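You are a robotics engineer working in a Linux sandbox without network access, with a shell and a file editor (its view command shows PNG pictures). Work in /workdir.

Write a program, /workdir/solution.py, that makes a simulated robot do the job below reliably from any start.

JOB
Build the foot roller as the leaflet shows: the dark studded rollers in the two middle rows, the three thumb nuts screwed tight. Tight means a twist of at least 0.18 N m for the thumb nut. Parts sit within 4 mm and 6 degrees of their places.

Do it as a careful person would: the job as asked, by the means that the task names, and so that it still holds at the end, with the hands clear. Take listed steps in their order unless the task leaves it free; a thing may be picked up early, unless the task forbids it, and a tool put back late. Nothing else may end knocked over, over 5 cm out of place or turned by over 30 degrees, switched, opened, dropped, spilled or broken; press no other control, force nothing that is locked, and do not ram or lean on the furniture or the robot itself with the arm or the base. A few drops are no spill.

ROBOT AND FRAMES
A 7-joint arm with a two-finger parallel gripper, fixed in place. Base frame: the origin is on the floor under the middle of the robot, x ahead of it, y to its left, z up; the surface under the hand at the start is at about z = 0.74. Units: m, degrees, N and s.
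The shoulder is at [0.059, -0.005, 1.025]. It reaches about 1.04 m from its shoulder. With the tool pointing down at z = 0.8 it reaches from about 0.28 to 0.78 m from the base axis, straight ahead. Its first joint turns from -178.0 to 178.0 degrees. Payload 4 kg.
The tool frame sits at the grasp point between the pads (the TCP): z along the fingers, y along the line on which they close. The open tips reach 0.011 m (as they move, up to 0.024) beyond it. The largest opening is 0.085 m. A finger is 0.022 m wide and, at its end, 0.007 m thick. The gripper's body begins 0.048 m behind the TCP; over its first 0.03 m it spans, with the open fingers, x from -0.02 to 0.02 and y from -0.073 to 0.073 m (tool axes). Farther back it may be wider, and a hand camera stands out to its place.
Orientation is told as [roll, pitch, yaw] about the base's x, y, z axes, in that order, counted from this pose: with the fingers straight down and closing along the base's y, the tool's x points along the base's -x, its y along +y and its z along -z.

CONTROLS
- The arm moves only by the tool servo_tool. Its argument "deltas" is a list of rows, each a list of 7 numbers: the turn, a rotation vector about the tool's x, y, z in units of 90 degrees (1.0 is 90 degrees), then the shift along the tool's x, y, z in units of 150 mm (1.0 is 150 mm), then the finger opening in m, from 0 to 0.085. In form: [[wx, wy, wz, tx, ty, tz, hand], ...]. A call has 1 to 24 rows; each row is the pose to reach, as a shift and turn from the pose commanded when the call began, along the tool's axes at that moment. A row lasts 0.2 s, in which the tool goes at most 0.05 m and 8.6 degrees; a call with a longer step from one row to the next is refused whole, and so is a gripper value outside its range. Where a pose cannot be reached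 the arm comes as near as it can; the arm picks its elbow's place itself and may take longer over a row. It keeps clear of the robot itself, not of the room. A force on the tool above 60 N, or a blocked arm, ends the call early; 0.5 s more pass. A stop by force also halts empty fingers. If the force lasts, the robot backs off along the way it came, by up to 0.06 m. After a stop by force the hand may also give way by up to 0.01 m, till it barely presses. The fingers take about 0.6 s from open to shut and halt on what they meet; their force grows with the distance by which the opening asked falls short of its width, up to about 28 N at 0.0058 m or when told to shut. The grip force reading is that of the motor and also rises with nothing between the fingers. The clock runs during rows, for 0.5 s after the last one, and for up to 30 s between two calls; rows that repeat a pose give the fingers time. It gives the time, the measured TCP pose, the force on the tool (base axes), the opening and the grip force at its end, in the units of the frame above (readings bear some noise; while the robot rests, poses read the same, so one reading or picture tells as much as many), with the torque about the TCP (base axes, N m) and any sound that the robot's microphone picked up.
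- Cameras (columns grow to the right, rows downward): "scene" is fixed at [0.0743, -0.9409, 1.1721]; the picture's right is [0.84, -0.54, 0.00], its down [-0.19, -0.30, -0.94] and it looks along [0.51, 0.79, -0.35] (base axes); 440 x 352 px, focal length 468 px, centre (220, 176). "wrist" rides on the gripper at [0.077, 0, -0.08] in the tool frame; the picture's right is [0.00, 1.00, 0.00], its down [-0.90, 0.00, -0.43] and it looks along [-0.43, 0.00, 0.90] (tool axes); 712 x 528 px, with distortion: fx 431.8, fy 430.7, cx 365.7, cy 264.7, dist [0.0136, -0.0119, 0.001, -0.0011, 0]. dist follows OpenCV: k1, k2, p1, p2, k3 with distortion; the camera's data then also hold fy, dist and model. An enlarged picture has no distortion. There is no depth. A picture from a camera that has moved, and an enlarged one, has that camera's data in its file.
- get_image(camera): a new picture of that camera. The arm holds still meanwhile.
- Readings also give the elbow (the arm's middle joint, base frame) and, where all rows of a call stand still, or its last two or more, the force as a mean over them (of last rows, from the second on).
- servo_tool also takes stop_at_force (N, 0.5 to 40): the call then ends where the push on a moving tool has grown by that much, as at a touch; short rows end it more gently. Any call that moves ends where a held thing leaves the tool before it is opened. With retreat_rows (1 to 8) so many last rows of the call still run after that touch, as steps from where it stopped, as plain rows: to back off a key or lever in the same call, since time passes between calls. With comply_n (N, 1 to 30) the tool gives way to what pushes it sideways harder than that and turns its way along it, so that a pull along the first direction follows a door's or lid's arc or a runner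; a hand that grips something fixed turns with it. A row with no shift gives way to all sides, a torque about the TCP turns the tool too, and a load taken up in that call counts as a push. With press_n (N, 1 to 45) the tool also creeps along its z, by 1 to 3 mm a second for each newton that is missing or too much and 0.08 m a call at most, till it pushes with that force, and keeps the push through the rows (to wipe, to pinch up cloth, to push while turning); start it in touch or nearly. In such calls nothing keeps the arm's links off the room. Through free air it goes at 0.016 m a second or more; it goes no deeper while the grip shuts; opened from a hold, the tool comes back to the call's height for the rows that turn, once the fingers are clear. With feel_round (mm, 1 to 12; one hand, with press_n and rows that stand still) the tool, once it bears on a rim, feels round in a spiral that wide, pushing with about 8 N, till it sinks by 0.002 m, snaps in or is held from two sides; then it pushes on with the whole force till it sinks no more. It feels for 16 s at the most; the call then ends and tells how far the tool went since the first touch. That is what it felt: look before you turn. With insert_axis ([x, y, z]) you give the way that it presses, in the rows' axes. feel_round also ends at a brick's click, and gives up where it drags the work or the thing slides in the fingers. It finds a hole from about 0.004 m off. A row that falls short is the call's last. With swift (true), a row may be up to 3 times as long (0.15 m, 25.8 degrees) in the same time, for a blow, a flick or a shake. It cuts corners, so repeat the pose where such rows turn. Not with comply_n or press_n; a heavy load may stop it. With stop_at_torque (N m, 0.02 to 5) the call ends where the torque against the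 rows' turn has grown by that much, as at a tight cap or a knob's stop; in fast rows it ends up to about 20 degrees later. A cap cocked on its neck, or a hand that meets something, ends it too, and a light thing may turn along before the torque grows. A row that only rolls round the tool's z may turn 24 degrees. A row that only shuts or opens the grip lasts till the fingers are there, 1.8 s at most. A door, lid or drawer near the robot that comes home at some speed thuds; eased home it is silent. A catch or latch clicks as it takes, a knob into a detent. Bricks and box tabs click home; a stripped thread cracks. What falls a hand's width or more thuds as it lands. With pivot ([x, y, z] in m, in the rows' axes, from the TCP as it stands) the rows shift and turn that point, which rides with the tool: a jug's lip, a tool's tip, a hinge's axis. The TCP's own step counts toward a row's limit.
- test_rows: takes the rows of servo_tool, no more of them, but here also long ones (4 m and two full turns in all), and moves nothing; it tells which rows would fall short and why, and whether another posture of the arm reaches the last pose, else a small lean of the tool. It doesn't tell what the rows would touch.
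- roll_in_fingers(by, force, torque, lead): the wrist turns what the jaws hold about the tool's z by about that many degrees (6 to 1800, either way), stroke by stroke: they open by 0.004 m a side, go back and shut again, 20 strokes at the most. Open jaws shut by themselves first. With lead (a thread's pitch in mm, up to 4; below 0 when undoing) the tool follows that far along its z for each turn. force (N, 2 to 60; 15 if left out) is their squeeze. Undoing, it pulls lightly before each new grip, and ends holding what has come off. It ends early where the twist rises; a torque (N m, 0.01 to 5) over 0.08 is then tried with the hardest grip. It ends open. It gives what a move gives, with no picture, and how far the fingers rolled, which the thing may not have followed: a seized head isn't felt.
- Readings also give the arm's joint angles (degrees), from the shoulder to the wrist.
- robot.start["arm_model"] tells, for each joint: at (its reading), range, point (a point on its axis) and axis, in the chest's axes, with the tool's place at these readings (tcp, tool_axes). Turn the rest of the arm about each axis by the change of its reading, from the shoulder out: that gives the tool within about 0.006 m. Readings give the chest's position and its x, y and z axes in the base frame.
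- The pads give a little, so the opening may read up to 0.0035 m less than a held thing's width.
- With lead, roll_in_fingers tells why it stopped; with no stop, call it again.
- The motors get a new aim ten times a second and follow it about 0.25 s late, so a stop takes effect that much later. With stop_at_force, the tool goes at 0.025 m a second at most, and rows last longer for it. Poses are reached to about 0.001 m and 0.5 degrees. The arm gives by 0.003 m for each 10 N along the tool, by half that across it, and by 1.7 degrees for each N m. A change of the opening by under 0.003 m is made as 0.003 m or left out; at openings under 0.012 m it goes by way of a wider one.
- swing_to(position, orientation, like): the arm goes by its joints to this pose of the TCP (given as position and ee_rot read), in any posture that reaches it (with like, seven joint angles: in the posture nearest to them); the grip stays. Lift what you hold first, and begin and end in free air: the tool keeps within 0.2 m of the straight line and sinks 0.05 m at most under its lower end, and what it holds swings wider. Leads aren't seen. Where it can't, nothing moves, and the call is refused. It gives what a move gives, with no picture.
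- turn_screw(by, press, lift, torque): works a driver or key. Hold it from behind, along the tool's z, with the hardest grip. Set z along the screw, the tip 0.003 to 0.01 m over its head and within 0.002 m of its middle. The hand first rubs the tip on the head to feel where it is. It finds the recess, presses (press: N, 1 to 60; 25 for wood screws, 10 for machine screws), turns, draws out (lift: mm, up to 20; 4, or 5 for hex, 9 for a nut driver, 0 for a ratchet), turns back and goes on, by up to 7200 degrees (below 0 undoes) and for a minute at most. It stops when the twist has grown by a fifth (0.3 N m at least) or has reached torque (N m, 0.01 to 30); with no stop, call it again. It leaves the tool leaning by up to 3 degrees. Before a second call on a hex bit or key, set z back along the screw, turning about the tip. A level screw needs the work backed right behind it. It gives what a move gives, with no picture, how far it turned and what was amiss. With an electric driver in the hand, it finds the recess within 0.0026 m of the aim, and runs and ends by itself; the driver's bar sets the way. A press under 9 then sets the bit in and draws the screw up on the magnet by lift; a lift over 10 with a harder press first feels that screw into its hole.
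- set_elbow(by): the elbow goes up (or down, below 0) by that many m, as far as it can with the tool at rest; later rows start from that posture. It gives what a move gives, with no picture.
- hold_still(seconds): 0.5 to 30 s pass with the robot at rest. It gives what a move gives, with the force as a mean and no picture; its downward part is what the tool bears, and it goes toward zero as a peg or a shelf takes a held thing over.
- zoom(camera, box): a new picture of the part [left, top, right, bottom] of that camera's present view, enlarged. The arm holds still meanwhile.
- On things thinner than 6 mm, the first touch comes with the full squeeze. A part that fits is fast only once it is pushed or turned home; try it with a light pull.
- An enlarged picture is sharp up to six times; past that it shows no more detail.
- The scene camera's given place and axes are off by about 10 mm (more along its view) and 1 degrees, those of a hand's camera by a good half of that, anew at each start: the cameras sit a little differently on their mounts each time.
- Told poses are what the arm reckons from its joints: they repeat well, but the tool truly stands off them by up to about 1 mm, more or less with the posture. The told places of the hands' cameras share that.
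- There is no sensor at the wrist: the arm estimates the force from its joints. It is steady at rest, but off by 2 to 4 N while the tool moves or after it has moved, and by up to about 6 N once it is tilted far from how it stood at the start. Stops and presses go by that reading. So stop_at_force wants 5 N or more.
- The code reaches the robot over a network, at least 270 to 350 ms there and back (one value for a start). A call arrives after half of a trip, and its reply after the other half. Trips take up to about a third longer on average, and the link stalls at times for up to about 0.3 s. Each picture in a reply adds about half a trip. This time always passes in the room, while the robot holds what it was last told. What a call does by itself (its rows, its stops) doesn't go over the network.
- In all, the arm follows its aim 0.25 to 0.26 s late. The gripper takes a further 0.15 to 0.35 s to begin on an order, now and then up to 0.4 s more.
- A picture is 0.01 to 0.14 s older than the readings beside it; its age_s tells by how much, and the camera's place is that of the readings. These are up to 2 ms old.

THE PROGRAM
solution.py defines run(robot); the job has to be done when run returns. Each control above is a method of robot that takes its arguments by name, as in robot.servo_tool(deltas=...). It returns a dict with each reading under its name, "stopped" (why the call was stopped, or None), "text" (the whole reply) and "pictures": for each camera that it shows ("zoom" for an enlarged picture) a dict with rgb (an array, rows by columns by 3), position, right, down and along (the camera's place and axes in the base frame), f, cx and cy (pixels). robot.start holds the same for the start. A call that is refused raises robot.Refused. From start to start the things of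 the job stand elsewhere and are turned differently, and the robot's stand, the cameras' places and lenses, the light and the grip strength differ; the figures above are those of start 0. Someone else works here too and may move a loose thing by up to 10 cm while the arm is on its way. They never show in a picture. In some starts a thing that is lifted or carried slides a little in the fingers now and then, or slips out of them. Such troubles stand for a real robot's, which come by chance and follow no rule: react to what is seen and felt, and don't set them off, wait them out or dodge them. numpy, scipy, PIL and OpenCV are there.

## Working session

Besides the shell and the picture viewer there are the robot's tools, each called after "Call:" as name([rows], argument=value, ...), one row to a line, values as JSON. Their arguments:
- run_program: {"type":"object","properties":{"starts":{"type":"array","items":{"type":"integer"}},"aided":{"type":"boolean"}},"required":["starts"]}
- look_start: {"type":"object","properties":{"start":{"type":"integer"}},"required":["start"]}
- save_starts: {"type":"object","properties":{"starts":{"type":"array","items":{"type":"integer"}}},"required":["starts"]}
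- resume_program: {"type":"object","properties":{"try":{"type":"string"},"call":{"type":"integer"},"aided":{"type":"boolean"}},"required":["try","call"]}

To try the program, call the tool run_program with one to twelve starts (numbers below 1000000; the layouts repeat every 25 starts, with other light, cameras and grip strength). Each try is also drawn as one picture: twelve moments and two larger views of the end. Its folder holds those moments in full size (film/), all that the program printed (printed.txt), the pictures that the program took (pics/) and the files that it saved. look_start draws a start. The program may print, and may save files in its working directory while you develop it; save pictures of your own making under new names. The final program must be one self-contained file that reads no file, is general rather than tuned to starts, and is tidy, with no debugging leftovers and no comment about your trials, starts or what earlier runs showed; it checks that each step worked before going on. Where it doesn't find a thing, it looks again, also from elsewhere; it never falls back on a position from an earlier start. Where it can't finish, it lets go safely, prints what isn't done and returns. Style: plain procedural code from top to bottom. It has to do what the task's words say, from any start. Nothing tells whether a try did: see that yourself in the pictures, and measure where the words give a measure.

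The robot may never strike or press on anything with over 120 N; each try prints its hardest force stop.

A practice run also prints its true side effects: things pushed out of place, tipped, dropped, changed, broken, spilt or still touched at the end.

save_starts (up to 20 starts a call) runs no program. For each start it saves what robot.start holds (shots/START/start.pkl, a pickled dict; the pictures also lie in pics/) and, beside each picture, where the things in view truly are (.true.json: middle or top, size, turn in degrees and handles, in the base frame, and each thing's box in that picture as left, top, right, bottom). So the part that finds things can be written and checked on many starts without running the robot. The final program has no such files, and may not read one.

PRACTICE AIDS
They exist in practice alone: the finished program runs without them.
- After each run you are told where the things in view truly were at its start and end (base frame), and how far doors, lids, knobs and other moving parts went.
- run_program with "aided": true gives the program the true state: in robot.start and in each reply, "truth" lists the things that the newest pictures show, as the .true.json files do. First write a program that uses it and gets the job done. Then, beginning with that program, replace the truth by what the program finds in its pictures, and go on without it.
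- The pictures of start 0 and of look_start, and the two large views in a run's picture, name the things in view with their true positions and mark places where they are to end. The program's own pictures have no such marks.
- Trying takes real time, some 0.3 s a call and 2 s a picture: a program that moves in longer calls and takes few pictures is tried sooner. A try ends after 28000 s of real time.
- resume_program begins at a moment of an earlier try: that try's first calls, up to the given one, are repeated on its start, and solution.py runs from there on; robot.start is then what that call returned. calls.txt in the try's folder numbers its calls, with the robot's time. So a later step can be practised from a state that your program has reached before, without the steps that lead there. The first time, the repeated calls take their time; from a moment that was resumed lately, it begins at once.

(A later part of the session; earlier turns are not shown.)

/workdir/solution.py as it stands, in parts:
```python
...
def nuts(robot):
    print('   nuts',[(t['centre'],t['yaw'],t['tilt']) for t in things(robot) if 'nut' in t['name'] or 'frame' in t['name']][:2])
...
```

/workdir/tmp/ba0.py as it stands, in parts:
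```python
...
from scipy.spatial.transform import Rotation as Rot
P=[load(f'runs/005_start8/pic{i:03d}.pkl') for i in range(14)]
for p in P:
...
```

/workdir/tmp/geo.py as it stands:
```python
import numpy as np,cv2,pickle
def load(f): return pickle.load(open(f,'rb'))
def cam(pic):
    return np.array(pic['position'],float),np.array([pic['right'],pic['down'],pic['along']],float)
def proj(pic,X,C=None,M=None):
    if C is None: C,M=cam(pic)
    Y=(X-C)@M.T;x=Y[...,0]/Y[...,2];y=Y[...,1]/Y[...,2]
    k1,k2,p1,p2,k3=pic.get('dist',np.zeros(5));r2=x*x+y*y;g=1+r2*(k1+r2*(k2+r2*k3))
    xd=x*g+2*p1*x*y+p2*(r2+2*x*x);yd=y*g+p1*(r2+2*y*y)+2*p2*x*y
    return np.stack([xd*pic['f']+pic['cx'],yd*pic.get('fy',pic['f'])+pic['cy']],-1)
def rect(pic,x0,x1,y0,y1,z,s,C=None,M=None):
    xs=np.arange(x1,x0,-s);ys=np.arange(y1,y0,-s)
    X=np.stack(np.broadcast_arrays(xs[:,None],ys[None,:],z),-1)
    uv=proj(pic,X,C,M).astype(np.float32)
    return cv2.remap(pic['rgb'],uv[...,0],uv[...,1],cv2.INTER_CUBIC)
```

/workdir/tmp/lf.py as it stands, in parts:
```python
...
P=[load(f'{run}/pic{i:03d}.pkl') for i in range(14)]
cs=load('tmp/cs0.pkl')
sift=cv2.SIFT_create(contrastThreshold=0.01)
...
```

View /workdir/tmp/a.png

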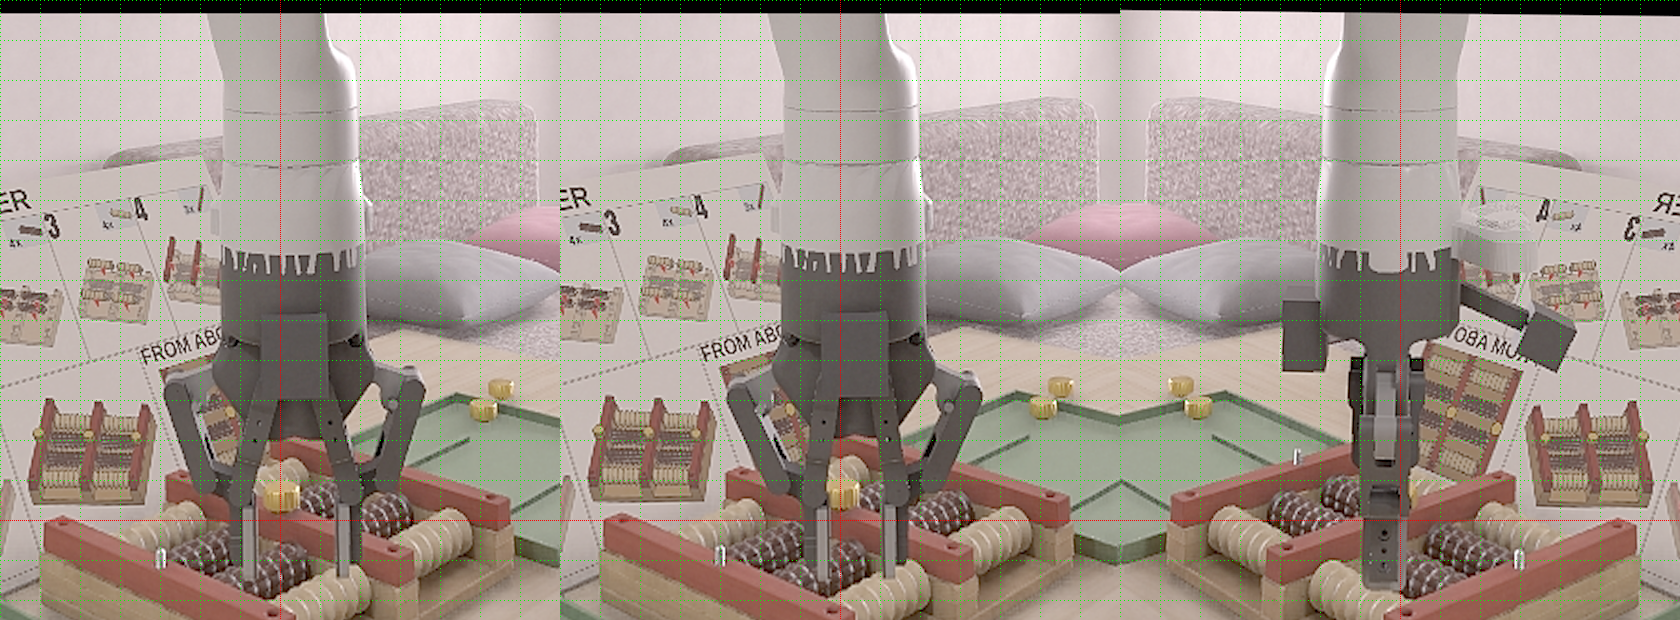

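```bash
cd /workdir; cat > tmp/ef.py <<'E'
import sys;sys.path.insert(0,'tmp')
from geo import *
from scipy.spatial.transform import Rotation as Rot
D0=dict(L=0.112,W=0.012,P=0.1185,H=0.039,F=0.010,nw=0.0045,ch=0.0016,nd=0.0095,bl=0.0145,r1=0.026,r2=0.078,sr=0.003,sh=0.069,dx=0.1,dr=0.003,dh=0.049)
def frame_edges(d,eye):
    segs=[]
    def add(name,a,b,n=None):
        a=np.array(a,float);b=np.array(b,float);l=np.linalg.norm(b-a);k=n or max(2,int(round(l/0.004)))
        m=min(0.0015,l*0.25)/l
        for s in np.linspace(m,1-m,k): segs.append((name,a+(b-a)*s,(b-a)/l))
    L,W,P,H,F=d['L'],d['W'],d['P'],d['H'],d['F'];rows=[-d['r2'],-d['r1'],d['r1'],d['r2']];top=d['nw']+d['ch']
    cuts=[-L]+[r+s*top for r in rows for s in (-1,1)]+[L]
    for w in (-1,0,1):
        y=w*P
        for s in (-1,1):
            for k,(a,b) in enumerate(zip(cuts[::2],cuts[1::2])): add('side' if s!=w else 'outer',[a,y+s*W,H],[b,y+s*W,H],(6,9,9,9,6)[k])
            add('end',[s*L,y-W,H],[s*L,y+W,H],6)
            if s!=w: add('floor',[-L,y+s*W,F],[L,y+s*W,F],20)
        a,b=(y-W,y+W) if w==0 else (y-w*W,y-w*W+w*d['bl'])
        for r in rows:
            for s in (-1,1):
                add('lip',[r+s*d['nw'],a,H-d['ch']],[r+s*d['nw'],b,H-d['ch']],4)
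            if w: add('back',[r-d['nw'],b,H],[r+d['nw'],b,H],3)
        for x,r,h,name in ((0,d['sr'],d['sh'],'stud'),):
            e=np.array([eye[0]-x,eye[1]-y]);dist=np.linalg.norm(e)
            if dist>0.04:
                n=np.array([-e[1],e[0]])/dist*r
                for s in (-1,1): add(name,[x+s*n[0],y+s*n[1],H+0.002],[x+s*n[0],y+s*n[1],h-0.002],7)
    for s in (-1,1):
        for b in (-1,1): add('plate',[s*L,b*(W+0.003),F],[s*L,b*(P-W-0.003),F],14)
    return np.array([s[0] for s in segs]),np.array([s[1] for s in segs]),np.array([s[2] for s in segs])
def boxes(d):
    L,W,P,H,F=d['L'],d['W'],d['P'],d['H'],d['F'];rows=[-d['r2'],-d['r1'],d['r1'],d['r2']]
    cuts=[-L]+[r+s*(d['nw']+d['ch']) for r in rows for s in (-1,1)]+[L];B=[]
    for w in (-1,0,1):
        B.append([[-L,w*P-W,0],[L,w*P+W,H-d['nd']]])
        for a,b in zip(cuts[::2],cuts[1::2]):B.append([[a,w*P-W,0],[b,w*P+W,H]])
    return np.array(B)
def hidden(X,eye,B):
    d=eye-X;d=np.where(np.abs(d)<1e-9,1e-9,d)
    a=(B[None,:,0]+2e-4-X[:,None])/d[:,None];b=(B[None,:,1]-2e-4-X[:,None])/d[:,None]
    lo=np.minimum(a,b).max(2);hi=np.maximum(a,b).min(2)
    return ((lo<hi)&(hi>0)&(lo<1)).any(1)
def measure(img,pic,C,M,X,T,reach):
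    uv=proj(pic,X,C,M);t=proj(pic,X+1e-4*T,C,M)-uv;t/=np.linalg.norm(t,axis=1)[:,None]+1e-12;n=np.c_[-t[:,1],t[:,0]]
    s=np.arange(-reach-1,reach+1.01,0.5)
    pr=0
    for k in (-1.5,0,1.5):
        q=(uv[:,None]+s[None,:,None]*n[:,None]+k*t[:,None]).astype(np.float32)
        pr=pr+cv2.remap(img,q[...,0],q[...,1],cv2.INTER_CUBIC,borderMode=cv2.BORDER_REPLICATE)/3
    g=np.linalg.norm(pr[:,2:]-pr[:,:-2],axis=2);s=s[1:-1]
    pk=(g[:,1:-1]>=g[:,:-2])&(g[:,1:-1]>g[:,2:])
    sc=g[:,1:-1]*pk*np.exp(-0.5*(s[1:-1]/reach*1.5)**2)
    i=sc.argmax(1)+1;k=np.arange(len(X));a,b,c=g[k,i-1],g[k,i],g[k,i+1]
    off=s[i]+0.25*(a-c)/np.minimum(a-2*b+c,-1e-9)
    w=np.clip(b/0.03-0.3,0,1)*(sc.max(1)>0)*(uv[:,0]>4)*(uv[:,1]>4)*(uv[:,0]<img.shape[1]-5)*(uv[:,1]<img.shape[0]-5)
    return uv+np.clip(off,-reach,reach)[:,None]*n,n,w,b
def prep(p): return cv2.GaussianBlur(np.log(p['rgb'].astype(np.float32)+20),(0,0),0.7)
E
cat > tmp/f1.py <<'E'
from ef import *
P=[load(f'runs/005_start8/pic{i:03d}.pkl') for i in range(10)];cs=load('tmp/cs0.pkl')[:10]
I=[prep(p) for p in P];d=dict(D0);O=np.array([0.64,-0.1,0.74])
keys=['W','H','F','nw','bl','r1','r2','sr','P']
for it,reach in enumerate([6,5,4,3,3,2,2,2]):
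    A=[];b=[];N=[];n=len(P)*6+len(keys)
    for k,p in enumerate(P):
        C,M=cs[k];nm,X,T=frame_edges(d,C-O);uv=proj(p,X+O,C,M)
        ok=~hidden(X,C-O,boxes(d))&~((uv[:,1]>325)&((uv[:,0]<245)|(uv[:,0]>520)))
        q,nn,w,st=measure(I[k],p,C,M,X+O,T,reach);r=((q-uv)*nn).sum(1)
        w=w*ok/(1+(r/(reach/4))**2)
        G=np.stack([((proj(p,X+O+e*1e-5,C,M)-uv)*nn).sum(1)/1e-5 for e in np.eye(3)],1)
        J=np.zeros((len(X),n));J[:,6*k:6*k+3]=-G;J[:,6*k+3:6*k+6]=-np.cross(X+O-C,G)
        for j,kk in enumerate(keys):
            d2=dict(d);d2[kk]+=1e-5;J[:,len(P)*6+j]=((frame_edges(d2,C-O)[1]-X)*G).sum(1)/1e-5
        A.append(J*np.sqrt(w)[:,None]);b.append(r*np.sqrt(w));N.append((nm,r,w,ok,st))
    A=np.vstack(A);b=np.concatenate(b)
    pri=np.r_[np.zeros(len(P)*6),np.ones(len(keys))*1e5];pri[len(P)*6+keys.index('H')]=1e12
    x=np.linalg.solve(A.T@A+np.diag(pri+1),A.T@b)
    cs=[(C+x[6*k:6*k+3],M@Rot.from_rotvec(x[6*k+3:6*k+6]).as_matrix().T) for k,(C,M) in enumerate(cs)]
    for j,kk in enumerate(keys):d[kk]+=x[len(P)*6+j]
print({k:round(d[k]*1000,2) for k in keys})
nm,r,w,ok,st=[np.concatenate([a[i] for a in N]) for i in range(5)]
for g in np.unique(nm):
    m=(nm==g)&ok&(w>0.02);print(g,m.sum(),np.round(np.median(np.abs(r[m])),2),np.round(np.median(st[m]),3))
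for p,(C,M) in zip(P,cs):
    C0,M0=cam(p)
    print(np.round(p['R'].T@(C-C0)*1000,2),np.round(Rot.from_matrix(p['R'].T@M.T@M0@p['R']).as_rotvec(degrees=True),2),'| tool',np.round(p['R'].T@(C-p['p'])*1000,2),np.round(p['R'][:,0],1))
pickle.dump(cs,open('tmp/cs1.pkl','wb'))
from scipy.optimize import least_squares
NOM=np.array([[0,1,0],[-0.9023,0,-0.4312],[-0.4312,0,0.9023]])
def res(x,lam):
    out=[];Rf=Rot.from_rotvec([0,0,x[9]]).as_matrix()
    for p,(Ct,Mt) in zip(P,cs):
        C,M=cam(p);C2=p['p']+p['R']@[0.077,0,-0.08];M2=NOM@p['R'].T
        C=C2+lam*(C-C2);M=M2+lam*(M-M2)
        C,M=C+M.T@x[:3],Rot.from_rotvec(x[3:6]).as_matrix()@M
        X=np.array([[a,b,0.039] for a in(-.08,.08) for b in (-.1,.1)])
        out.append(((X@Rf.T+O+x[6:9]-C)@M.T-(X+O-Ct)@Mt.T).ravel()*1000)
    return np.concatenate(out)
for lam in (-0.5,0,0.5,1,1.5):
    s=least_squares(res,np.zeros(10),args=(lam,));print(lam,np.round(np.sqrt(np.mean(s.fun**2)),3),np.round(s.x[:3]*1000,2),np.round(np.degrees(s.x[3:6]),2),np.round(s.x[6:9]*1000,2),np.round(np.degrees(s.x[9]),2))
E
cd /workdir; PYTHONPATH=tmp python3 tmp/f1.py
```

```text
Traceback (most recent call last):
  File "/workdir/tmp/f1.py", line 1, in <module>
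    from ef import *
  File "/workdir/tmp/ef.py", line 2, in <module>
    from geo import *
  File "/workdir/tmp/geo.py", line 1, in <module>
    import numpy as np,cv2,pickle
ModuleNotFoundError: No module named 'cv2'
```

```bash
cd /workdir; python3 tmp/f1.py
```

```text
{'W': np.float64(12.26), 'H': np.float64(39.0), 'F': np.float64(14.08), 'nw': np.float64(4.6), 'bl': np.float64(14.83), 'r1': np.float64(26.2), 'r2': np.float64(78.59), 'sr': np.float64(2.13), 'P': np.float64(119.89)}
back 136 0.13 0.15
end 135 0.43 0.067
floor 297 0.29 0.144
lip 646 0.22 0.312
outer 408 0.13 0.453
plate 340 0.38 0.064
side 1058 0.13 0.185
stud 269 0.84 0.167
[ -3.54  -5.55 -10.29] [ 0.02  0.51 -0.41] | tool [ 74.6   -5.3  -90.25] [ 1. -0.  0.]
[-2.83 -5.92 -8.54] [ 0.04  0.38 -0.41] | tool [ 75.11  -4.97 -89.  ] [1. 0. 0.]
[-0.39 -2.31 -8.68] [ 0.06  0.3  -0.33] | tool [ 76.87  -3.3  -89.11] [-0. -1. -0.]
[-0.42 -3.5  -8.79] [-0.04  0.39 -0.35] | tool [ 77.04  -4.16 -88.92] [-0. -1. -0.]
[-1.43 -5.27 -8.96] [-0.4   0.37 -0.51] | tool [ 76.33  -6.23 -88.92] [ 0. -1.  0.]
[-1.85 -5.56 -8.37] [ 0.    0.28 -0.42] | tool [ 75.91  -5.17 -88.31] [ 1. -0. -0.]
[-0.01 -7.17 -8.98] [ 0.05  0.52 -0.43] | tool [ 76.37  -6.27 -88.88] [ 0.  1. -0.]
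[ 0.27 -6.84 -8.67] [ 0.09  0.5  -0.37] | tool [ 76.81  -5.95 -88.94] [0. 1. 0.]
[-1.71 -5.53 -7.76] [ 0.02  0.15 -0.39] | tool [ 76.41  -4.98 -87.86] [1. 0. 0.]
[-1.84 -5.62 -8.79] [-0.02  0.34 -0.4 ] | tool [ 76.2   -4.88 -88.25] [0.9 0.  0.4]
-0.5 0.525 [-5.67  3.07 -6.01] [-0.42 -0.33  0.68] [ 1.46  0.44 -2.15] 0.44
0 0.471 [-5.69  3.31 -6.34] [-0.42 -0.33  0.67] [ 1.69  0.11 -1.7 ] 0.41
0.5 0.443 [-5.7   3.54 -6.68] [-0.41 -0.34  0.67] [ 1.92 -0.21 -1.25] 0.38
1 0.444 [-5.72  3.78 -7.03] [-0.41 -0.34  0.67] [ 2.16 -0.54 -0.79] 0.35
1.5 0.476 [-5.74  4.01 -7.38] [-0.4  -0.35  0.67] [ 2.39 -0.87 -0.32] 0.31
```

```bash
cd /workdir; sed -i "s/keys=\['W','H','F','nw','bl','r1','r2','sr','P'\]/keys=['W','H','F','nw','bl','r1','r2','sr','L']/; s/^    for j,kk in enumerate(keys):d\[kk\]+=x\[len(P)\*6+j\]/&\n    d['P']=0.1305-d['W']/; s/d2\[kk\]+=1e-5;/d2[kk]+=1e-5;d2['P']=0.1305-d2['W'];/; s/d=dict(D0);/d=dict(D0,F=0.013);/; s/\[6,5,4,3,3,2,2,2\]/[6,5,4,4,3,3,3,2,2,2]/" tmp/f1.py; cat >> tmp/f1.py <<'E'
out=[]
for k in (3,8):
    p=P[k];C,M=cs[k];nm,X,T=frame_edges(d,C-O);ok=~hidden(X,C-O,boxes(d));uv=proj(p,X+O,C,M)[ok]
    im=cv2.resize(np.clip(p['rgb'][:,:,::-1]*1.4,0,255).astype(np.uint8),None,fx=3,fy=3,interpolation=cv2.INTER_CUBIC)
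    for u in uv: cv2.circle(im,tuple(int(a) for a in (u+0.5)*3-0.5),1,(255,0,0),-1)
    out.append(im[560:960,100:1300] if k==3 else im[550:1300,100:1300])
cv2.imwrite('tmp/a.png',np.vstack(out))
E
python3 tmp/f1.py
```

```text
{'W': np.float64(12.11), 'H': np.float64(39.0), 'F': np.float64(14.53), 'nw': np.float64(4.54), 'bl': np.float64(14.64), 'r1': np.float64(25.89), 'r2': np.float64(77.65), 'sr': np.float64(2.13), 'L': np.float64(110.51)}
back 136 0.13 0.15
end 135 0.49 0.068
floor 296 0.23 0.144
lip 645 0.2 0.312
outer 405 0.13 0.456
plate 339 0.37 0.065
side 1059 0.14 0.185
stud 266 0.92 0.158
[-4.19 -5.47 -5.81] [ 0.02  0.52 -0.41] | tool [ 73.95  -5.22 -85.78] [ 1. -0.  0.]
[-3.17 -5.84 -5.67] [ 0.04  0.39 -0.41] | tool [ 74.77  -4.89 -86.14] [1. 0. 0.]
[-1.21 -2.84 -5.64] [ 0.07  0.25 -0.33] | tool [ 76.04  -3.83 -86.08] [-0. -1. -0.]
[-1.29 -3.25 -6.34] [-0.02  0.33 -0.35] | tool [ 76.17  -3.91 -86.48] [-0. -1. -0.]
[-1.02 -4.18 -6.65] [-0.2   0.39 -0.43] | tool [ 76.74  -5.14 -86.61] [ 0. -1.  0.]
[-2.78 -5.46 -5.52] [ 0.01  0.28 -0.42] | tool [ 74.98  -5.08 -85.46] [ 1. -0. -0.]
[-1.05 -7.29 -6.22] [ 0.01  0.55 -0.44] | tool [ 75.33  -6.38 -86.12] [ 0.  1. -0.]
[-0.71 -7.21 -6.49] [-0.01  0.49 -0.42] | tool [ 75.84  -6.33 -86.76] [0. 1. 0.]
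[-2.66 -5.4  -5.65] [ 0.04  0.15 -0.39] | tool [ 75.46  -4.85 -85.74] [1. 0. 0.]
[-3.35 -5.54 -6.3 ] [-0.01  0.32 -0.4 ] | tool [ 74.69  -4.8  -85.76] [0.9 0.  0.4]
-0.5 0.433 [-5.46  3.38 -5.04] [-0.42 -0.26  0.57] [ 1.42  0.59 -0.13] 0.33
0 0.353 [-5.48  3.61 -5.38] [-0.41 -0.26  0.57] [1.65 0.26 0.32] 0.29
0.5 0.299 [-5.49  3.84 -5.72] [-0.4  -0.26  0.57] [ 1.89 -0.07  0.78] 0.26
1 0.286 [-5.51  4.08 -6.06] [-0.4  -0.27  0.57] [ 2.12 -0.4   1.24] 0.23
1.5 0.318 [-5.53  4.32 -6.41] [-0.39 -0.27  0.56] [ 2.36 -0.73  1.71] 0.19
```

View /workdir/tmp/a.png

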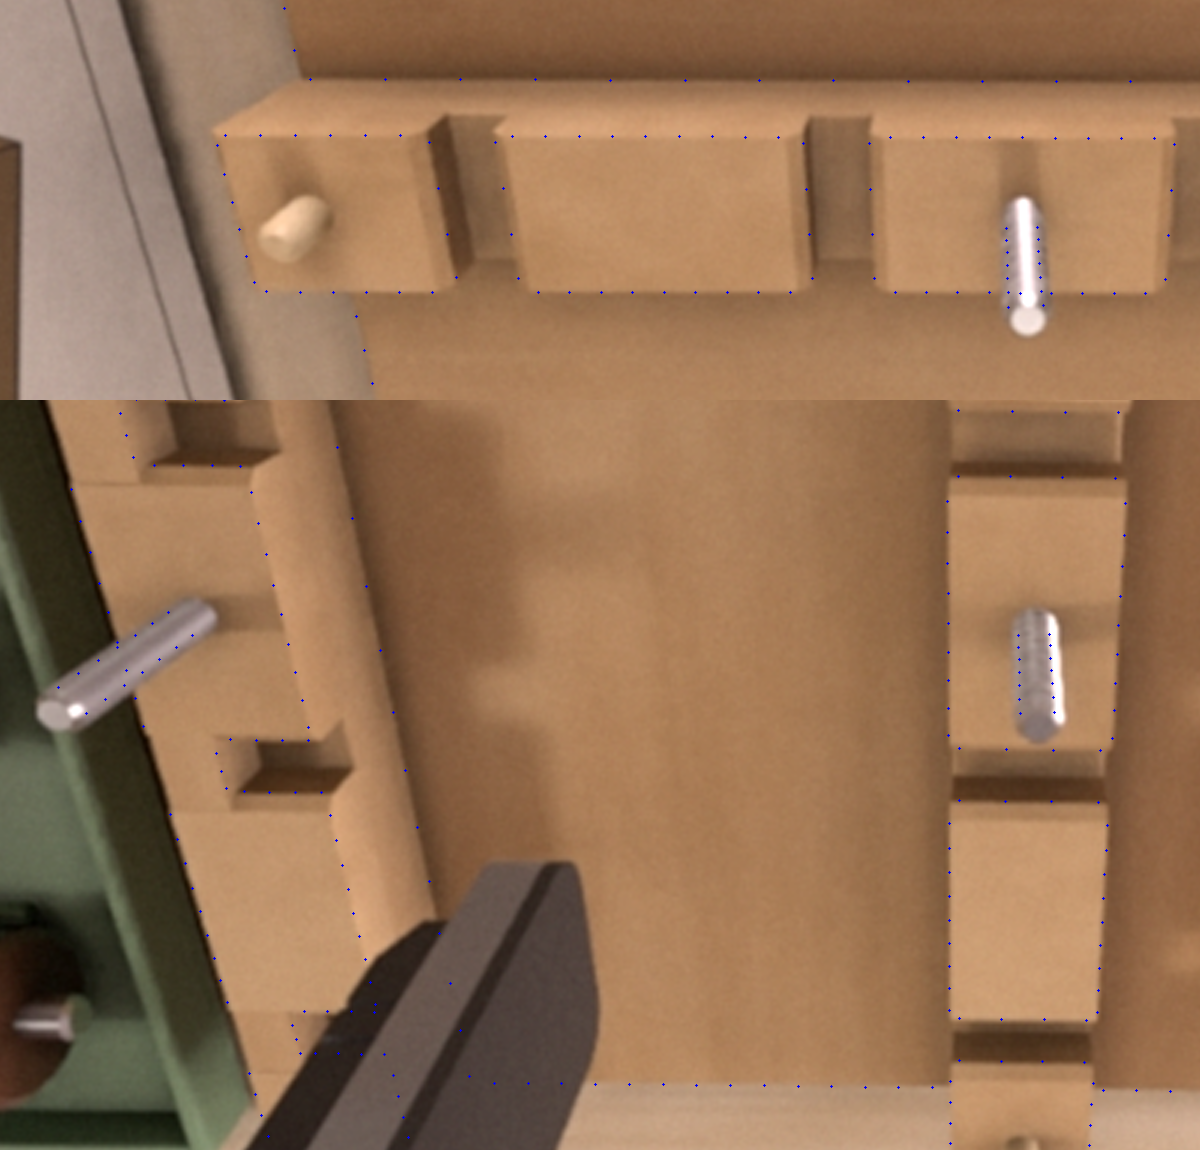

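```bash
cd /workdir; python3 - <<'E'
import re
s=open('tmp/ef.py').read()
s=s.replace("D0=dict(","D0=dict(LP=0.112,cd=0.002,").replace("H-d['ch']]","H-d['cd']]").replace("add('plate',[s*L,b*(W+0.003),F],[s*L,b*(P-W-0.003),F],14)","add('plate',[s*d['LP'],b*(W+0.003),F],[s*d['LP'],b*(P-W-0.003),F],14)")
s=s.replace("    return np.array([s[0] for s in segs])","    segs=[s for s in segs if s[0]!='stud']\n    return np.array([s[0] for s in segs])")
open('tmp/ef.py','w').write(s)
s=open('tmp/f1.py').read()
s=s.replace("'sr','L']","'cd','L','LP']").replace("X@Rf.T+O","X@Rf.T*(1+x[10])+O").replace("(X+O-Ct)@Mt.T)","(X+O-Ct)@Mt.T*(1+x[10]))").replace("np.zeros(10)","np.zeros(11)").replace("np.round(np.degrees(s.x[9]),2))","np.round(np.degrees(s.x[9]),2),s.x[10])")
s=s.replace("for p,(C,M) in zip(P,cs):\n    C0","for p,(C,M) in []:\n    C0").replace("for lam in (-0.5,0,0.5,1,1.5)","for lam in (0,0.5,1)")
open('tmp/f1.py','w').write(s)
E
python3 tmp/f1.py; python3 -c "
import pickle;p=pickle.load(open('runs/005_start8/pic003.pkl','rb'));print(p['text'][:300]);print(p.keys())"
```

```text
{'W': np.float64(12.12), 'H': np.float64(39.0), 'F': np.float64(14.73), 'nw': np.float64(4.52), 'bl': np.float64(14.67), 'r1': np.float64(25.74), 'r2': np.float64(77.21), 'cd': np.float64(0.37), 'L': np.float64(110.85), 'LP': np.float64(110.42)}
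back 136 0.13 0.154
end 135 0.2 0.064
floor 297 0.26 0.144
lip 645 0.17 0.302
outer 405 0.11 0.452
plate 339 0.34 0.064
side 1059 0.13 0.186
0 0.338 [-5.27  3.49 -5.62] [-0.41 -0.21  0.48] [ 1.76  0.16 -0.85] 0.19 0.0052400548319303485
0.5 0.285 [-5.29  3.73 -5.94] [-0.4  -0.21  0.48] [ 1.99 -0.16 -0.32] 0.15 0.004896125788854746
1 0.275 [-5.31  3.98 -6.26] [-0.4  -0.22  0.47] [ 2.22 -0.49  0.21] 0.12 0.004545981259001317
taken
dict_keys(['position', 'right', 'down', 'along', 'f', 'cx', 'cy', 'fy', 'dist', 'model', 'age_s', 'rgb', 'tag', 'p', 'R', 'truth', 'text'])
```

```bash
cd /workdir; cat > tmp/f2.py <<'E'
from ef import *
import ef
def prep(p): return cv2.GaussianBlur((p['rgb'].astype(np.float32)/255)**GAM/GAM*2,(0,0),0.7)
O=np.array([0.64,-0.1,0.74])
for GAM,keys,ik in ((1,['F','nw','bl','cd','W'],[]),(1,['F','nw','bl','cd','W'],['f','fy','cx','cy','k1']),(1,['F','nw','bl','cd','W','L','LP','r1','r2'],[]),(2.2,['F','nw','bl','cd','W','L','LP','r1','r2'],[]),(1,['F','nw','bl','cd','W','L','LP','r1','r2'],['f','fy','cx','cy','k1'])):
  P=[load(f'runs/005_start8/pic{i:03d}.pkl') for i in range(10)];cs=load('tmp/cs0.pkl')[:10]
  I=[prep(p) for p in P];d=dict(D0,F=0.014)
  def bump(p,k,e):
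    p=dict(p)
    if k=='k1':p['dist']=p['dist']+[e*1e-3,0,0,0,0]
    else:p[k]+=e
    return p
  for it,reach in enumerate([6,5,4,4,3,3,3,2,2,2]):
    A=[];b=[];N=[];n=len(P)*6+len(keys)+len(ik)
    for k,p in enumerate(P):
        C,M=cs[k];nm,X,T=frame_edges(d,C-O);uv=proj(p,X+O,C,M)
        ok=~hidden(X,C-O,boxes(d))&~((uv[:,1]>325)&((uv[:,0]<245)|(uv[:,0]>520)))
        q,nn,w,st=measure(I[k],p,C,M,X+O,T,reach);r=((q-uv)*nn).sum(1)
        w=w*ok/(1+(r/(reach/4))**2)
        G=np.stack([((proj(p,X+O+e*1e-5,C,M)-uv)*nn).sum(1)/1e-5 for e in np.eye(3)],1)
        J=np.zeros((len(X),n));J[:,6*k:6*k+3]=-G;J[:,6*k+3:6*k+6]=-np.cross(X+O-C,G)
        for j,kk in enumerate(keys):
            d2=dict(d);d2[kk]+=1e-5;J[:,len(P)*6+j]=((frame_edges(d2,C-O)[1]-X)*G).sum(1)/1e-5
        for j,kk in enumerate(ik): J[:,len(P)*6+len(keys)+j]=((proj(bump(p,kk,0.1),X+O,C,M)-uv)*nn).sum(1)/0.1
        A.append(J*np.sqrt(w)[:,None]);b.append(r*np.sqrt(w));N.append((nm,r,w,ok,st))
    A=np.vstack(A);b=np.concatenate(b)
    x=np.linalg.solve(A.T@A+1e-3*np.eye(n),A.T@b)
    cs=[(C+x[6*k:6*k+3],M@Rot.from_rotvec(x[6*k+3:6*k+6]).as_matrix().T) for k,(C,M) in enumerate(cs)]
    for j,kk in enumerate(keys):d[kk]+=x[len(P)*6+j]
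    for j,kk in enumerate(ik):P=[bump(p,kk,x[len(P)*6+len(keys)+j]) for p in P]
  nm,r,w,ok,st=[np.concatenate([a[i] for a in N]) for i in range(5)]
  print(GAM,{k:float(round(d[k]*1000,2)) for k in keys},[float(round(P[0][k],1)) for k in ('f','fy','cx','cy')],P[0]['dist'][0].round(4),'sumw',w.sum().round(),{str(g):float(np.round(np.median(np.abs(r[(nm==g)&(w>0.02)])),2)) for g in np.unique(nm)})
E
python3 tmp/f2.py
```

```text
1 {'F': 14.12, 'nw': 4.62, 'bl': 14.73, 'cd': 1.51, 'W': 12.09} [431.8, 430.7, 365.7, 264.7] 0.0136 sumw 2134.0 {'back': 0.17, 'end': 0.72, 'floor': 0.37, 'lip': 0.28, 'outer': 0.17, 'plate': 0.76, 'side': 0.11}
1 {'F': 13.27, 'nw': 4.63, 'bl': 14.75, 'cd': 0.66, 'W': 12.11} [455.2, 449.7, 365.4, 277.1] 0.0092 sumw 2307.0 {'back': 0.1, 'end': 0.29, 'floor': 0.23, 'lip': 0.21, 'outer': 0.11, 'plate': 0.49, 'side': 0.11}
1 {'F': 14.79, 'nw': 4.59, 'bl': 14.73, 'cd': 0.57, 'W': 12.09, 'L': 110.87, 'LP': 110.43, 'r1': 25.8, 'r2': 77.38} [431.8, 430.7, 365.7, 264.7] 0.0136 sumw 2463.0 {'back': 0.1, 'end': 0.4, 'floor': 0.19, 'lip': 0.15, 'outer': 0.09, 'plate': 0.34, 'side': 0.1}
2.2 {'F': 14.79, 'nw': 4.7, 'bl': 14.81, 'cd': 1.32, 'W': 12.02, 'L': 110.26, 'LP': 110.29, 'r1': 25.9, 'r2': 77.68} [431.8, 430.7, 365.7, 264.7] 0.0136 sumw 1985.0 {'back': 0.08, 'end': 0.76, 'floor': 0.1, 'lip': 0.14, 'outer': 0.06, 'plate': 0.41, 'side': 0.08}
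1 {'F': 14.55, 'nw': 4.6, 'bl': 14.73, 'cd': 0.55, 'W': 12.09, 'L': 110.96, 'LP': 110.58, 'r1': 25.82, 'r2': 77.44} [436.9, 435.2, 365.6, 267.4] 0.0136 sumw 2448.0 {'back': 0.1, 'end': 0.41, 'floor': 0.18, 'lip': 0.16, 'outer': 0.09, 'plate': 0.35, 'side': 0.1}
```

```bash
cd /workdir; cat > tmp/r1.py <<'E'
from ef import *
NOM=np.array([[0,1,0],[-0.9023,0,-0.4312],[-0.4312,0,0.9023]])
x=np.r_[np.array([-5.3,3.5,-5.6])/1000,np.radians([-0.41,-0.22,0.48])]
def cm(p):
    C=p['p']+p['R']@[0.077,0,-0.08];M=NOM@p['R'].T
    return C+M.T@x[:3],Rot.from_rotvec(x[3:6]).as_matrix()@M
if __name__=='__main__':
  p=load('runs/005_start8/pic011.pkl')
  a=rect(p,0.655,0.765,0.055,0.325,0.7615,0.00015,*cm(p))
  im=np.clip(a[:,:,::-1]*1.5,0,255).astype(np.uint8)
  for k in range(0,27): im[:12,int(k*66.667)]=255;im[355:375,int(k*66.667)]=255
  p=load('runs/007_start8/pic003.pkl');b=cv2.resize(p['rgb'][280:420,300:460],None,fx=3.5,fy=3.5,interpolation=2)
  p=load('runs/006_start8/pic017.pkl');c=cv2.resize(p['rgb'][140:280,290:470],None,fx=3.5,fy=3.5,interpolation=2)
  p=load('runs/006_start8/pic001.pkl');e=cv2.resize(p['rgb'][140:280,290:470],None,fx=3.5,fy=3.5,interpolation=2)
  bb=np.clip(np.hstack([b,c,e])[:,:1800,::-1]*1.5,0,255).astype(np.uint8)
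  cv2.imwrite('tmp/a.png',np.vstack([im[:,:1800],bb]))
E
python3 tmp/r1.py
```

```text
(no output)
```

View /workdir/tmp/a.png

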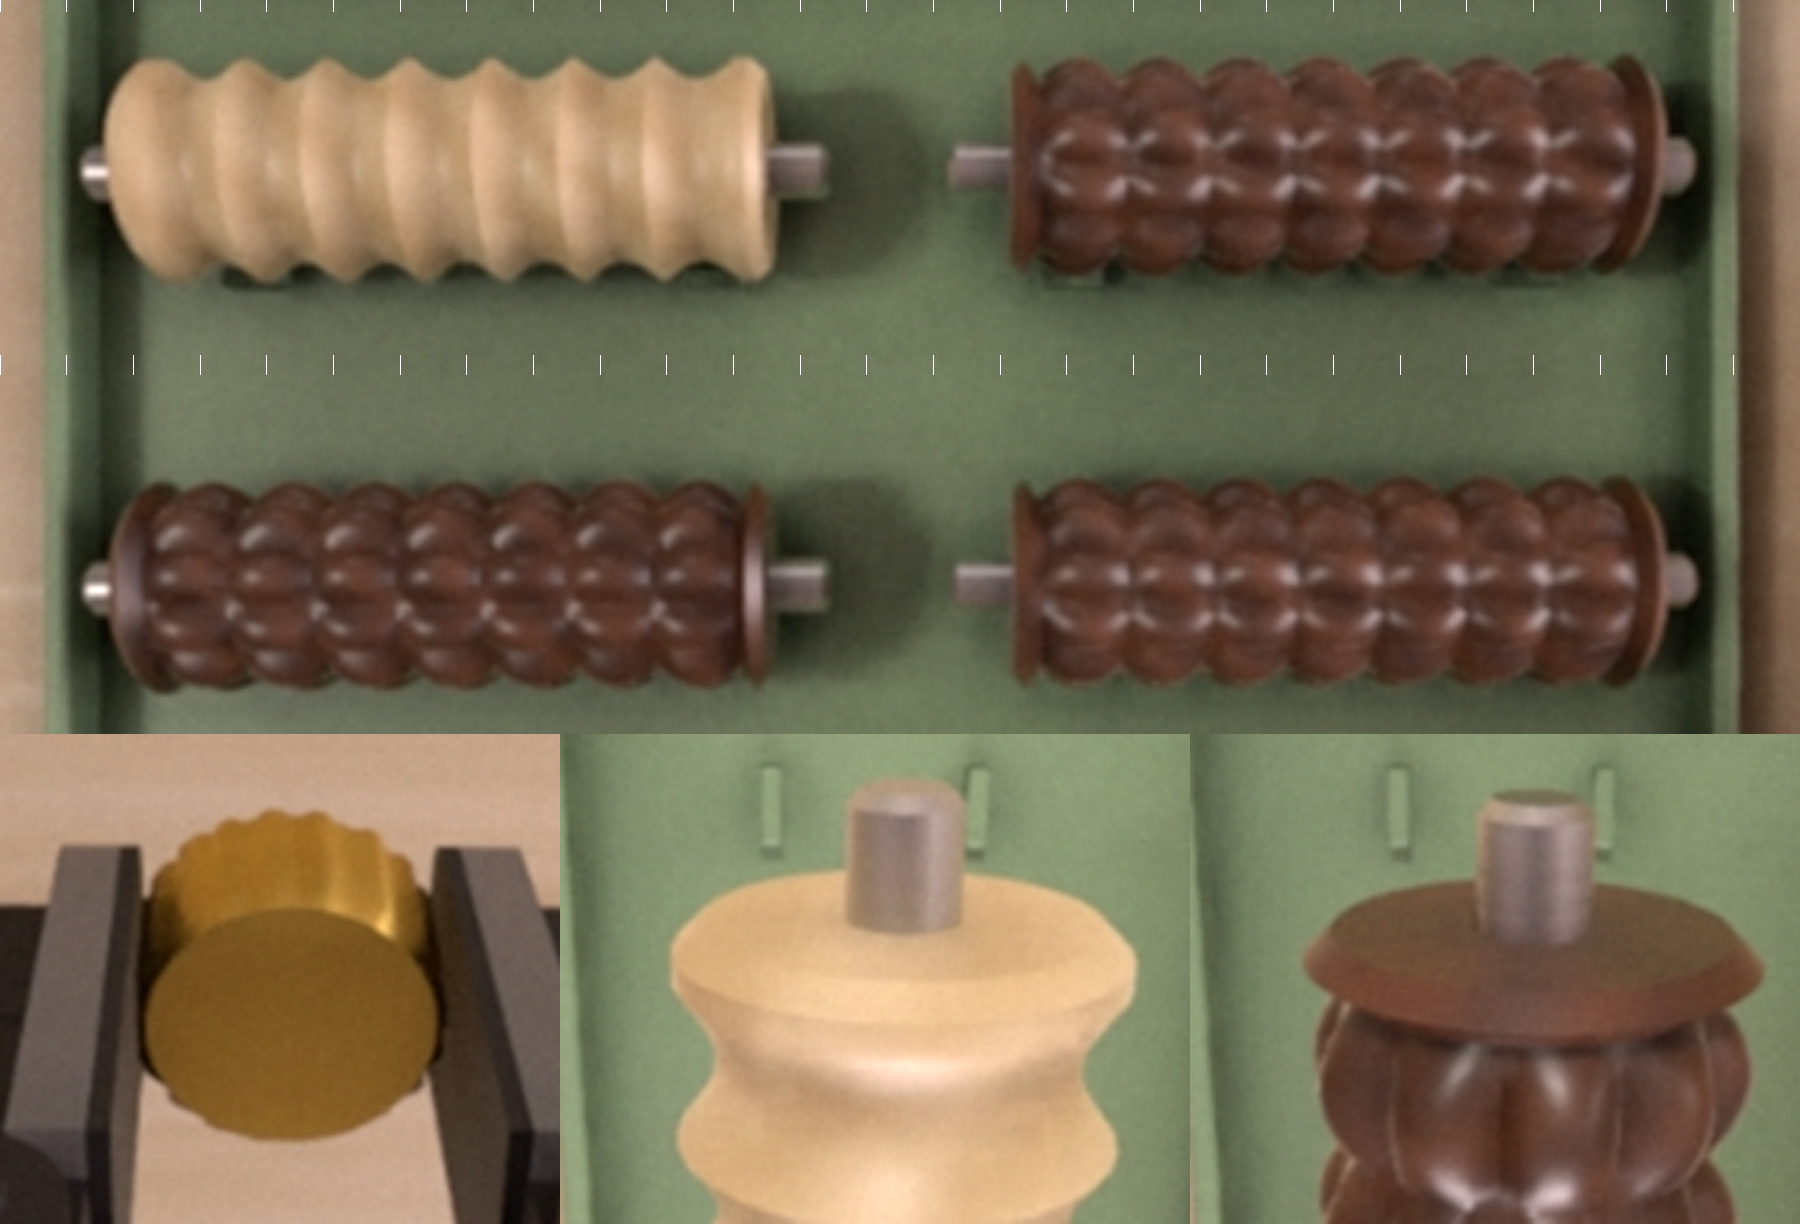

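```bash
cd /workdir; cat > src/p1_base.py <<'E'
"""Builds the foot roller: studded rollers, ribbed rollers, cover rails, thumb nuts.

Every part is found by fitting its outline to wrist pictures: where it lies, again just before it is
gripped, in the fingers above its place, and once more after it has been let go.
Lengths are in m and angles in degrees. A pose is a 4 x 4 matrix in the base frame.
"""
from itertools import product
from types import SimpleNamespace

import cv2
import numpy as np
from numpy.linalg import inv, norm
from scipy import fft
from scipy.optimize import least_squares
from scipy.spatial.transform import Rotation

X, Y, Z = np.eye(3)

# The robot.
FINGERS_DOWN = np.diag([-1.0, 1.0, -1.0])
SHOULDER = np.array([0.06, 0.0, 1.025])
WRIST_TO_TCP, FULL_REACH, EASY_REACH = 0.3095, 0.729, 0.69
TIP = 0.024
OPEN = 0.085

# The frame: x runs along its three walls, z up from the table.
TABLE = 0.74
WALL_Y, WALL_HALF, WALL_END, WALL_TOP, FLOOR_TOP = 0.119, 0.012, 0.111, 0.039, 0.0148
ROWS = (-0.078, -0.026, 0.026, 0.078)
NOTCH_HALF, NOTCH_MOUTH, NOTCH_BLIND = 0.0046, 0.0062, 0.0148
AXLE_Z, STUD_TOP = 0.033, 0.069

# Half sizes of the things, each about its middle, with x along its length.
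HALF = {"studded": (0.055, 0.0155, 0.0155), "ribbed": (0.055, 0.0155, 0.0155),
        "rail": (0.112, 0.009, 0.01), "nut": (0.013, 0.013, 0.0085),
        "tray": (0.135, 0.13, 0.008), "leaflet": (0.002, 0.21, 0.153)}
ROLLERS = ("studded", "ribbed")
TRAY_FLOOR, TRAY_RIM, CLEAT_TOP = 0.006, 0.004, 0.012
LEAFLET_LEAN = 30

S = SimpleNamespace()


# ---------------------------------------------------------------- poses

def turn(vector):
    return Rotation.from_rotvec(vector, degrees=True).as_matrix()


def pose(place=(0, 0, 0), axes=np.eye(3)):
    result = np.eye(4)
    result[:3, :3], result[:3, 3] = axes, place
    return result


def carry(frame, points):
    return np.asarray(points) @ frame[:3, :3].T + frame[:3, 3]


def shifted(frame, by):
    return pose(frame[:3, 3] + by, frame[:3, :3])


def gap(a, b):
    """Distance and angle between two poses."""
    return norm(a[:3, 3] - b[:3, 3]), np.degrees(Rotation.from_matrix(a[:3, :3].T @ b[:3, :3]).magnitude())


def heading(vector):
    return np.degrees(np.arctan2(vector[1], vector[0]))


def nearest_angle(angle, to):
    return to + (angle - to + 180) % 360 - 180


def attitude(yaw, lean=0.0, toward=0.0):
    """Tool axes: turned by yaw, then with the fingers leaning toward a heading."""
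    return turn(turn(toward * Z) @ -Y * lean) @ turn(yaw * Z) @ FINGERS_DOWN


def yaw_and_lean(axes):
    """Splits tool axes into a yaw and the rotation vector of their lean."""
    hinge = np.cross(-Z, axes[:, 2])
    lean = hinge / max(norm(hinge), 1e-9) * np.degrees(np.arctan2(norm(hinge), -axes[2, 2]))
    return heading((turn(-lean) @ axes @ FINGERS_DOWN)[:, 0]), lean


def easy_yaw(place):
    """The yaw at which the last joint stands in the middle of its range."""
    return 180 + heading(place - SHOULDER)


def stretch(tool):
    return norm(carry(tool, -WRIST_TO_TCP * Z) - SHOULDER)


# ---------------------------------------------------------------- moving

def read(reply):
    axes = Rotation.from_euler("xyz", reply["ee_rot"], degrees=True).as_matrix() @ FINGERS_DOWN
    S.tool = pose(reply["position"], axes)
    S.width = reply["gripper_width"]
    S.last_joint = reply["joint angles"][-1]
    return reply


def line_to(start, goal, start_yaw, step):
    """Poses on the straight way to the goal, turning within the last joint's range."""
    yaw0, lean0 = yaw_and_lean(start[:3, :3])
    yaw1, lean1 = yaw_and_lean(goal[:3, :3])
    yaw0 = nearest_angle(yaw0, start_yaw)
    yaw1 = nearest_angle(yaw1, yaw0 if gap(start, goal)[1] < 20 else easy_yaw(goal[:3, 3]))
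    rows = max(gap(start, goal)[0] / step, (abs(yaw1 - yaw0) + norm(lean1 - lean0)) / 7.5)
    count = int(np.ceil(rows + 0.01))
    shares = np.arange(1, count + 1) / count
    if count > 2:
        shares = np.r_[0.4, np.arange(1, count), count - 0.4, count] / count
    return [pose(start[:3, 3] + s * (goal[:3, 3] - start[:3, 3]),
                 turn(lean0 + s * (lean1 - lean0)) @ attitude(yaw0 + s * (yaw1 - yaw0))) for s in shares]


def move(goal, step=0.04, touch=None):
    """Goes straight to the goal, or till a touch of that force. Tells whether nothing stopped it."""
    way = line_to(S.tool, goal, easy_yaw(S.tool[:3, 3]) + S.last_joint, step) + [goal]
    aim = S.tool
    for first in range(0, len(way), 22):
        rows = []
        for row in way[first:first + 22]:
            delta = inv(aim) @ row
            rotation = Rotation.from_matrix(delta[:3, :3]).as_rotvec(degrees=True)
            rows.append(np.r_[rotation / 90, delta[:3, 3] / 0.15, S.opening].tolist())
        limit = {"stop_at_force": touch} if touch else {}
        if read(S.robot.servo_tool(deltas=rows, **limit))["stopped"]:
            return False
        aim = row
    return True


def align(goal):
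    """Goes to the goal and takes out what error is left."""
    for _ in range(4):
        distance, angle = gap(S.tool, goal)
        if distance < 0.0004 and angle < 0.2:
            break
        if not move(goal, step=0.025):
            return False
    return gap(S.tool, goal)[0] < 0.002


def set_fingers(opening):
    S.opening = float(opening)
    read(S.robot.servo_tool(deltas=[[0, 0, 0, 0, 0, 0, S.opening]]))


E
cat > src/c1.py <<'E'
import pickle
def snap(tag):
    read(S.robot.hold_still(seconds=0.5))
    r=S.robot.get_image(camera='wrist')
    S.n+=1
    pickle.dump(dict(r['pictures']['wrist'],tag=tag,tool=S.tool,width=S.width,truth=r.get('truth')),open(f'v{S.n:03d}.pkl','wb'))
def mv(g,**k):
    ok=move(g,**k);print(ok,np.round(g[:3,3],3),np.round(gap(S.tool,g),4),S.last_joint)
def run(robot):
    S.robot=robot;S.opening=OPEN;S.n=0;read(robot.start)
    mv(pose([S.tool[0,3],S.tool[1,3],1.05],S.tool[:3,:3]))
    for x,y,lean in [(0.56,0.25,32),(0.56,-0.1,32),(0.56,-0.45,32),(0.66,-0.55,50),(0.36,-0.45,25),(0.36,-0.1,25),(0.36,0.25,25)]:
        mv(pose([x,y,1.05],attitude(180,lean)));snap('survey')
    F=[t for t in robot.start['truth'] if 'frame' in t['name']][0]
    fr=pose([*F['centre'][:2],TABLE],turn(Z*(F['yaw']+90)))
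    for x,y,z,yaw,lean,tw in [(-0.04,0,0.2,90,0,0),(0,-0.03,0.16,90,25,-90),(0,0,0.19,180,0,0),(0,0,0.16,180,25,0),(-0.07,0,0.14,180,48,0),(-0.04,0,0.2,270,0,0),(0,0.03,0.16,270,25,90)]:
        mv(fr@pose([x,y,z],attitude(yaw,lean,tw)));snap('calib')
E
cat src/p1_base.py src/c1.py > solution.py
```

```text
(no output)
```

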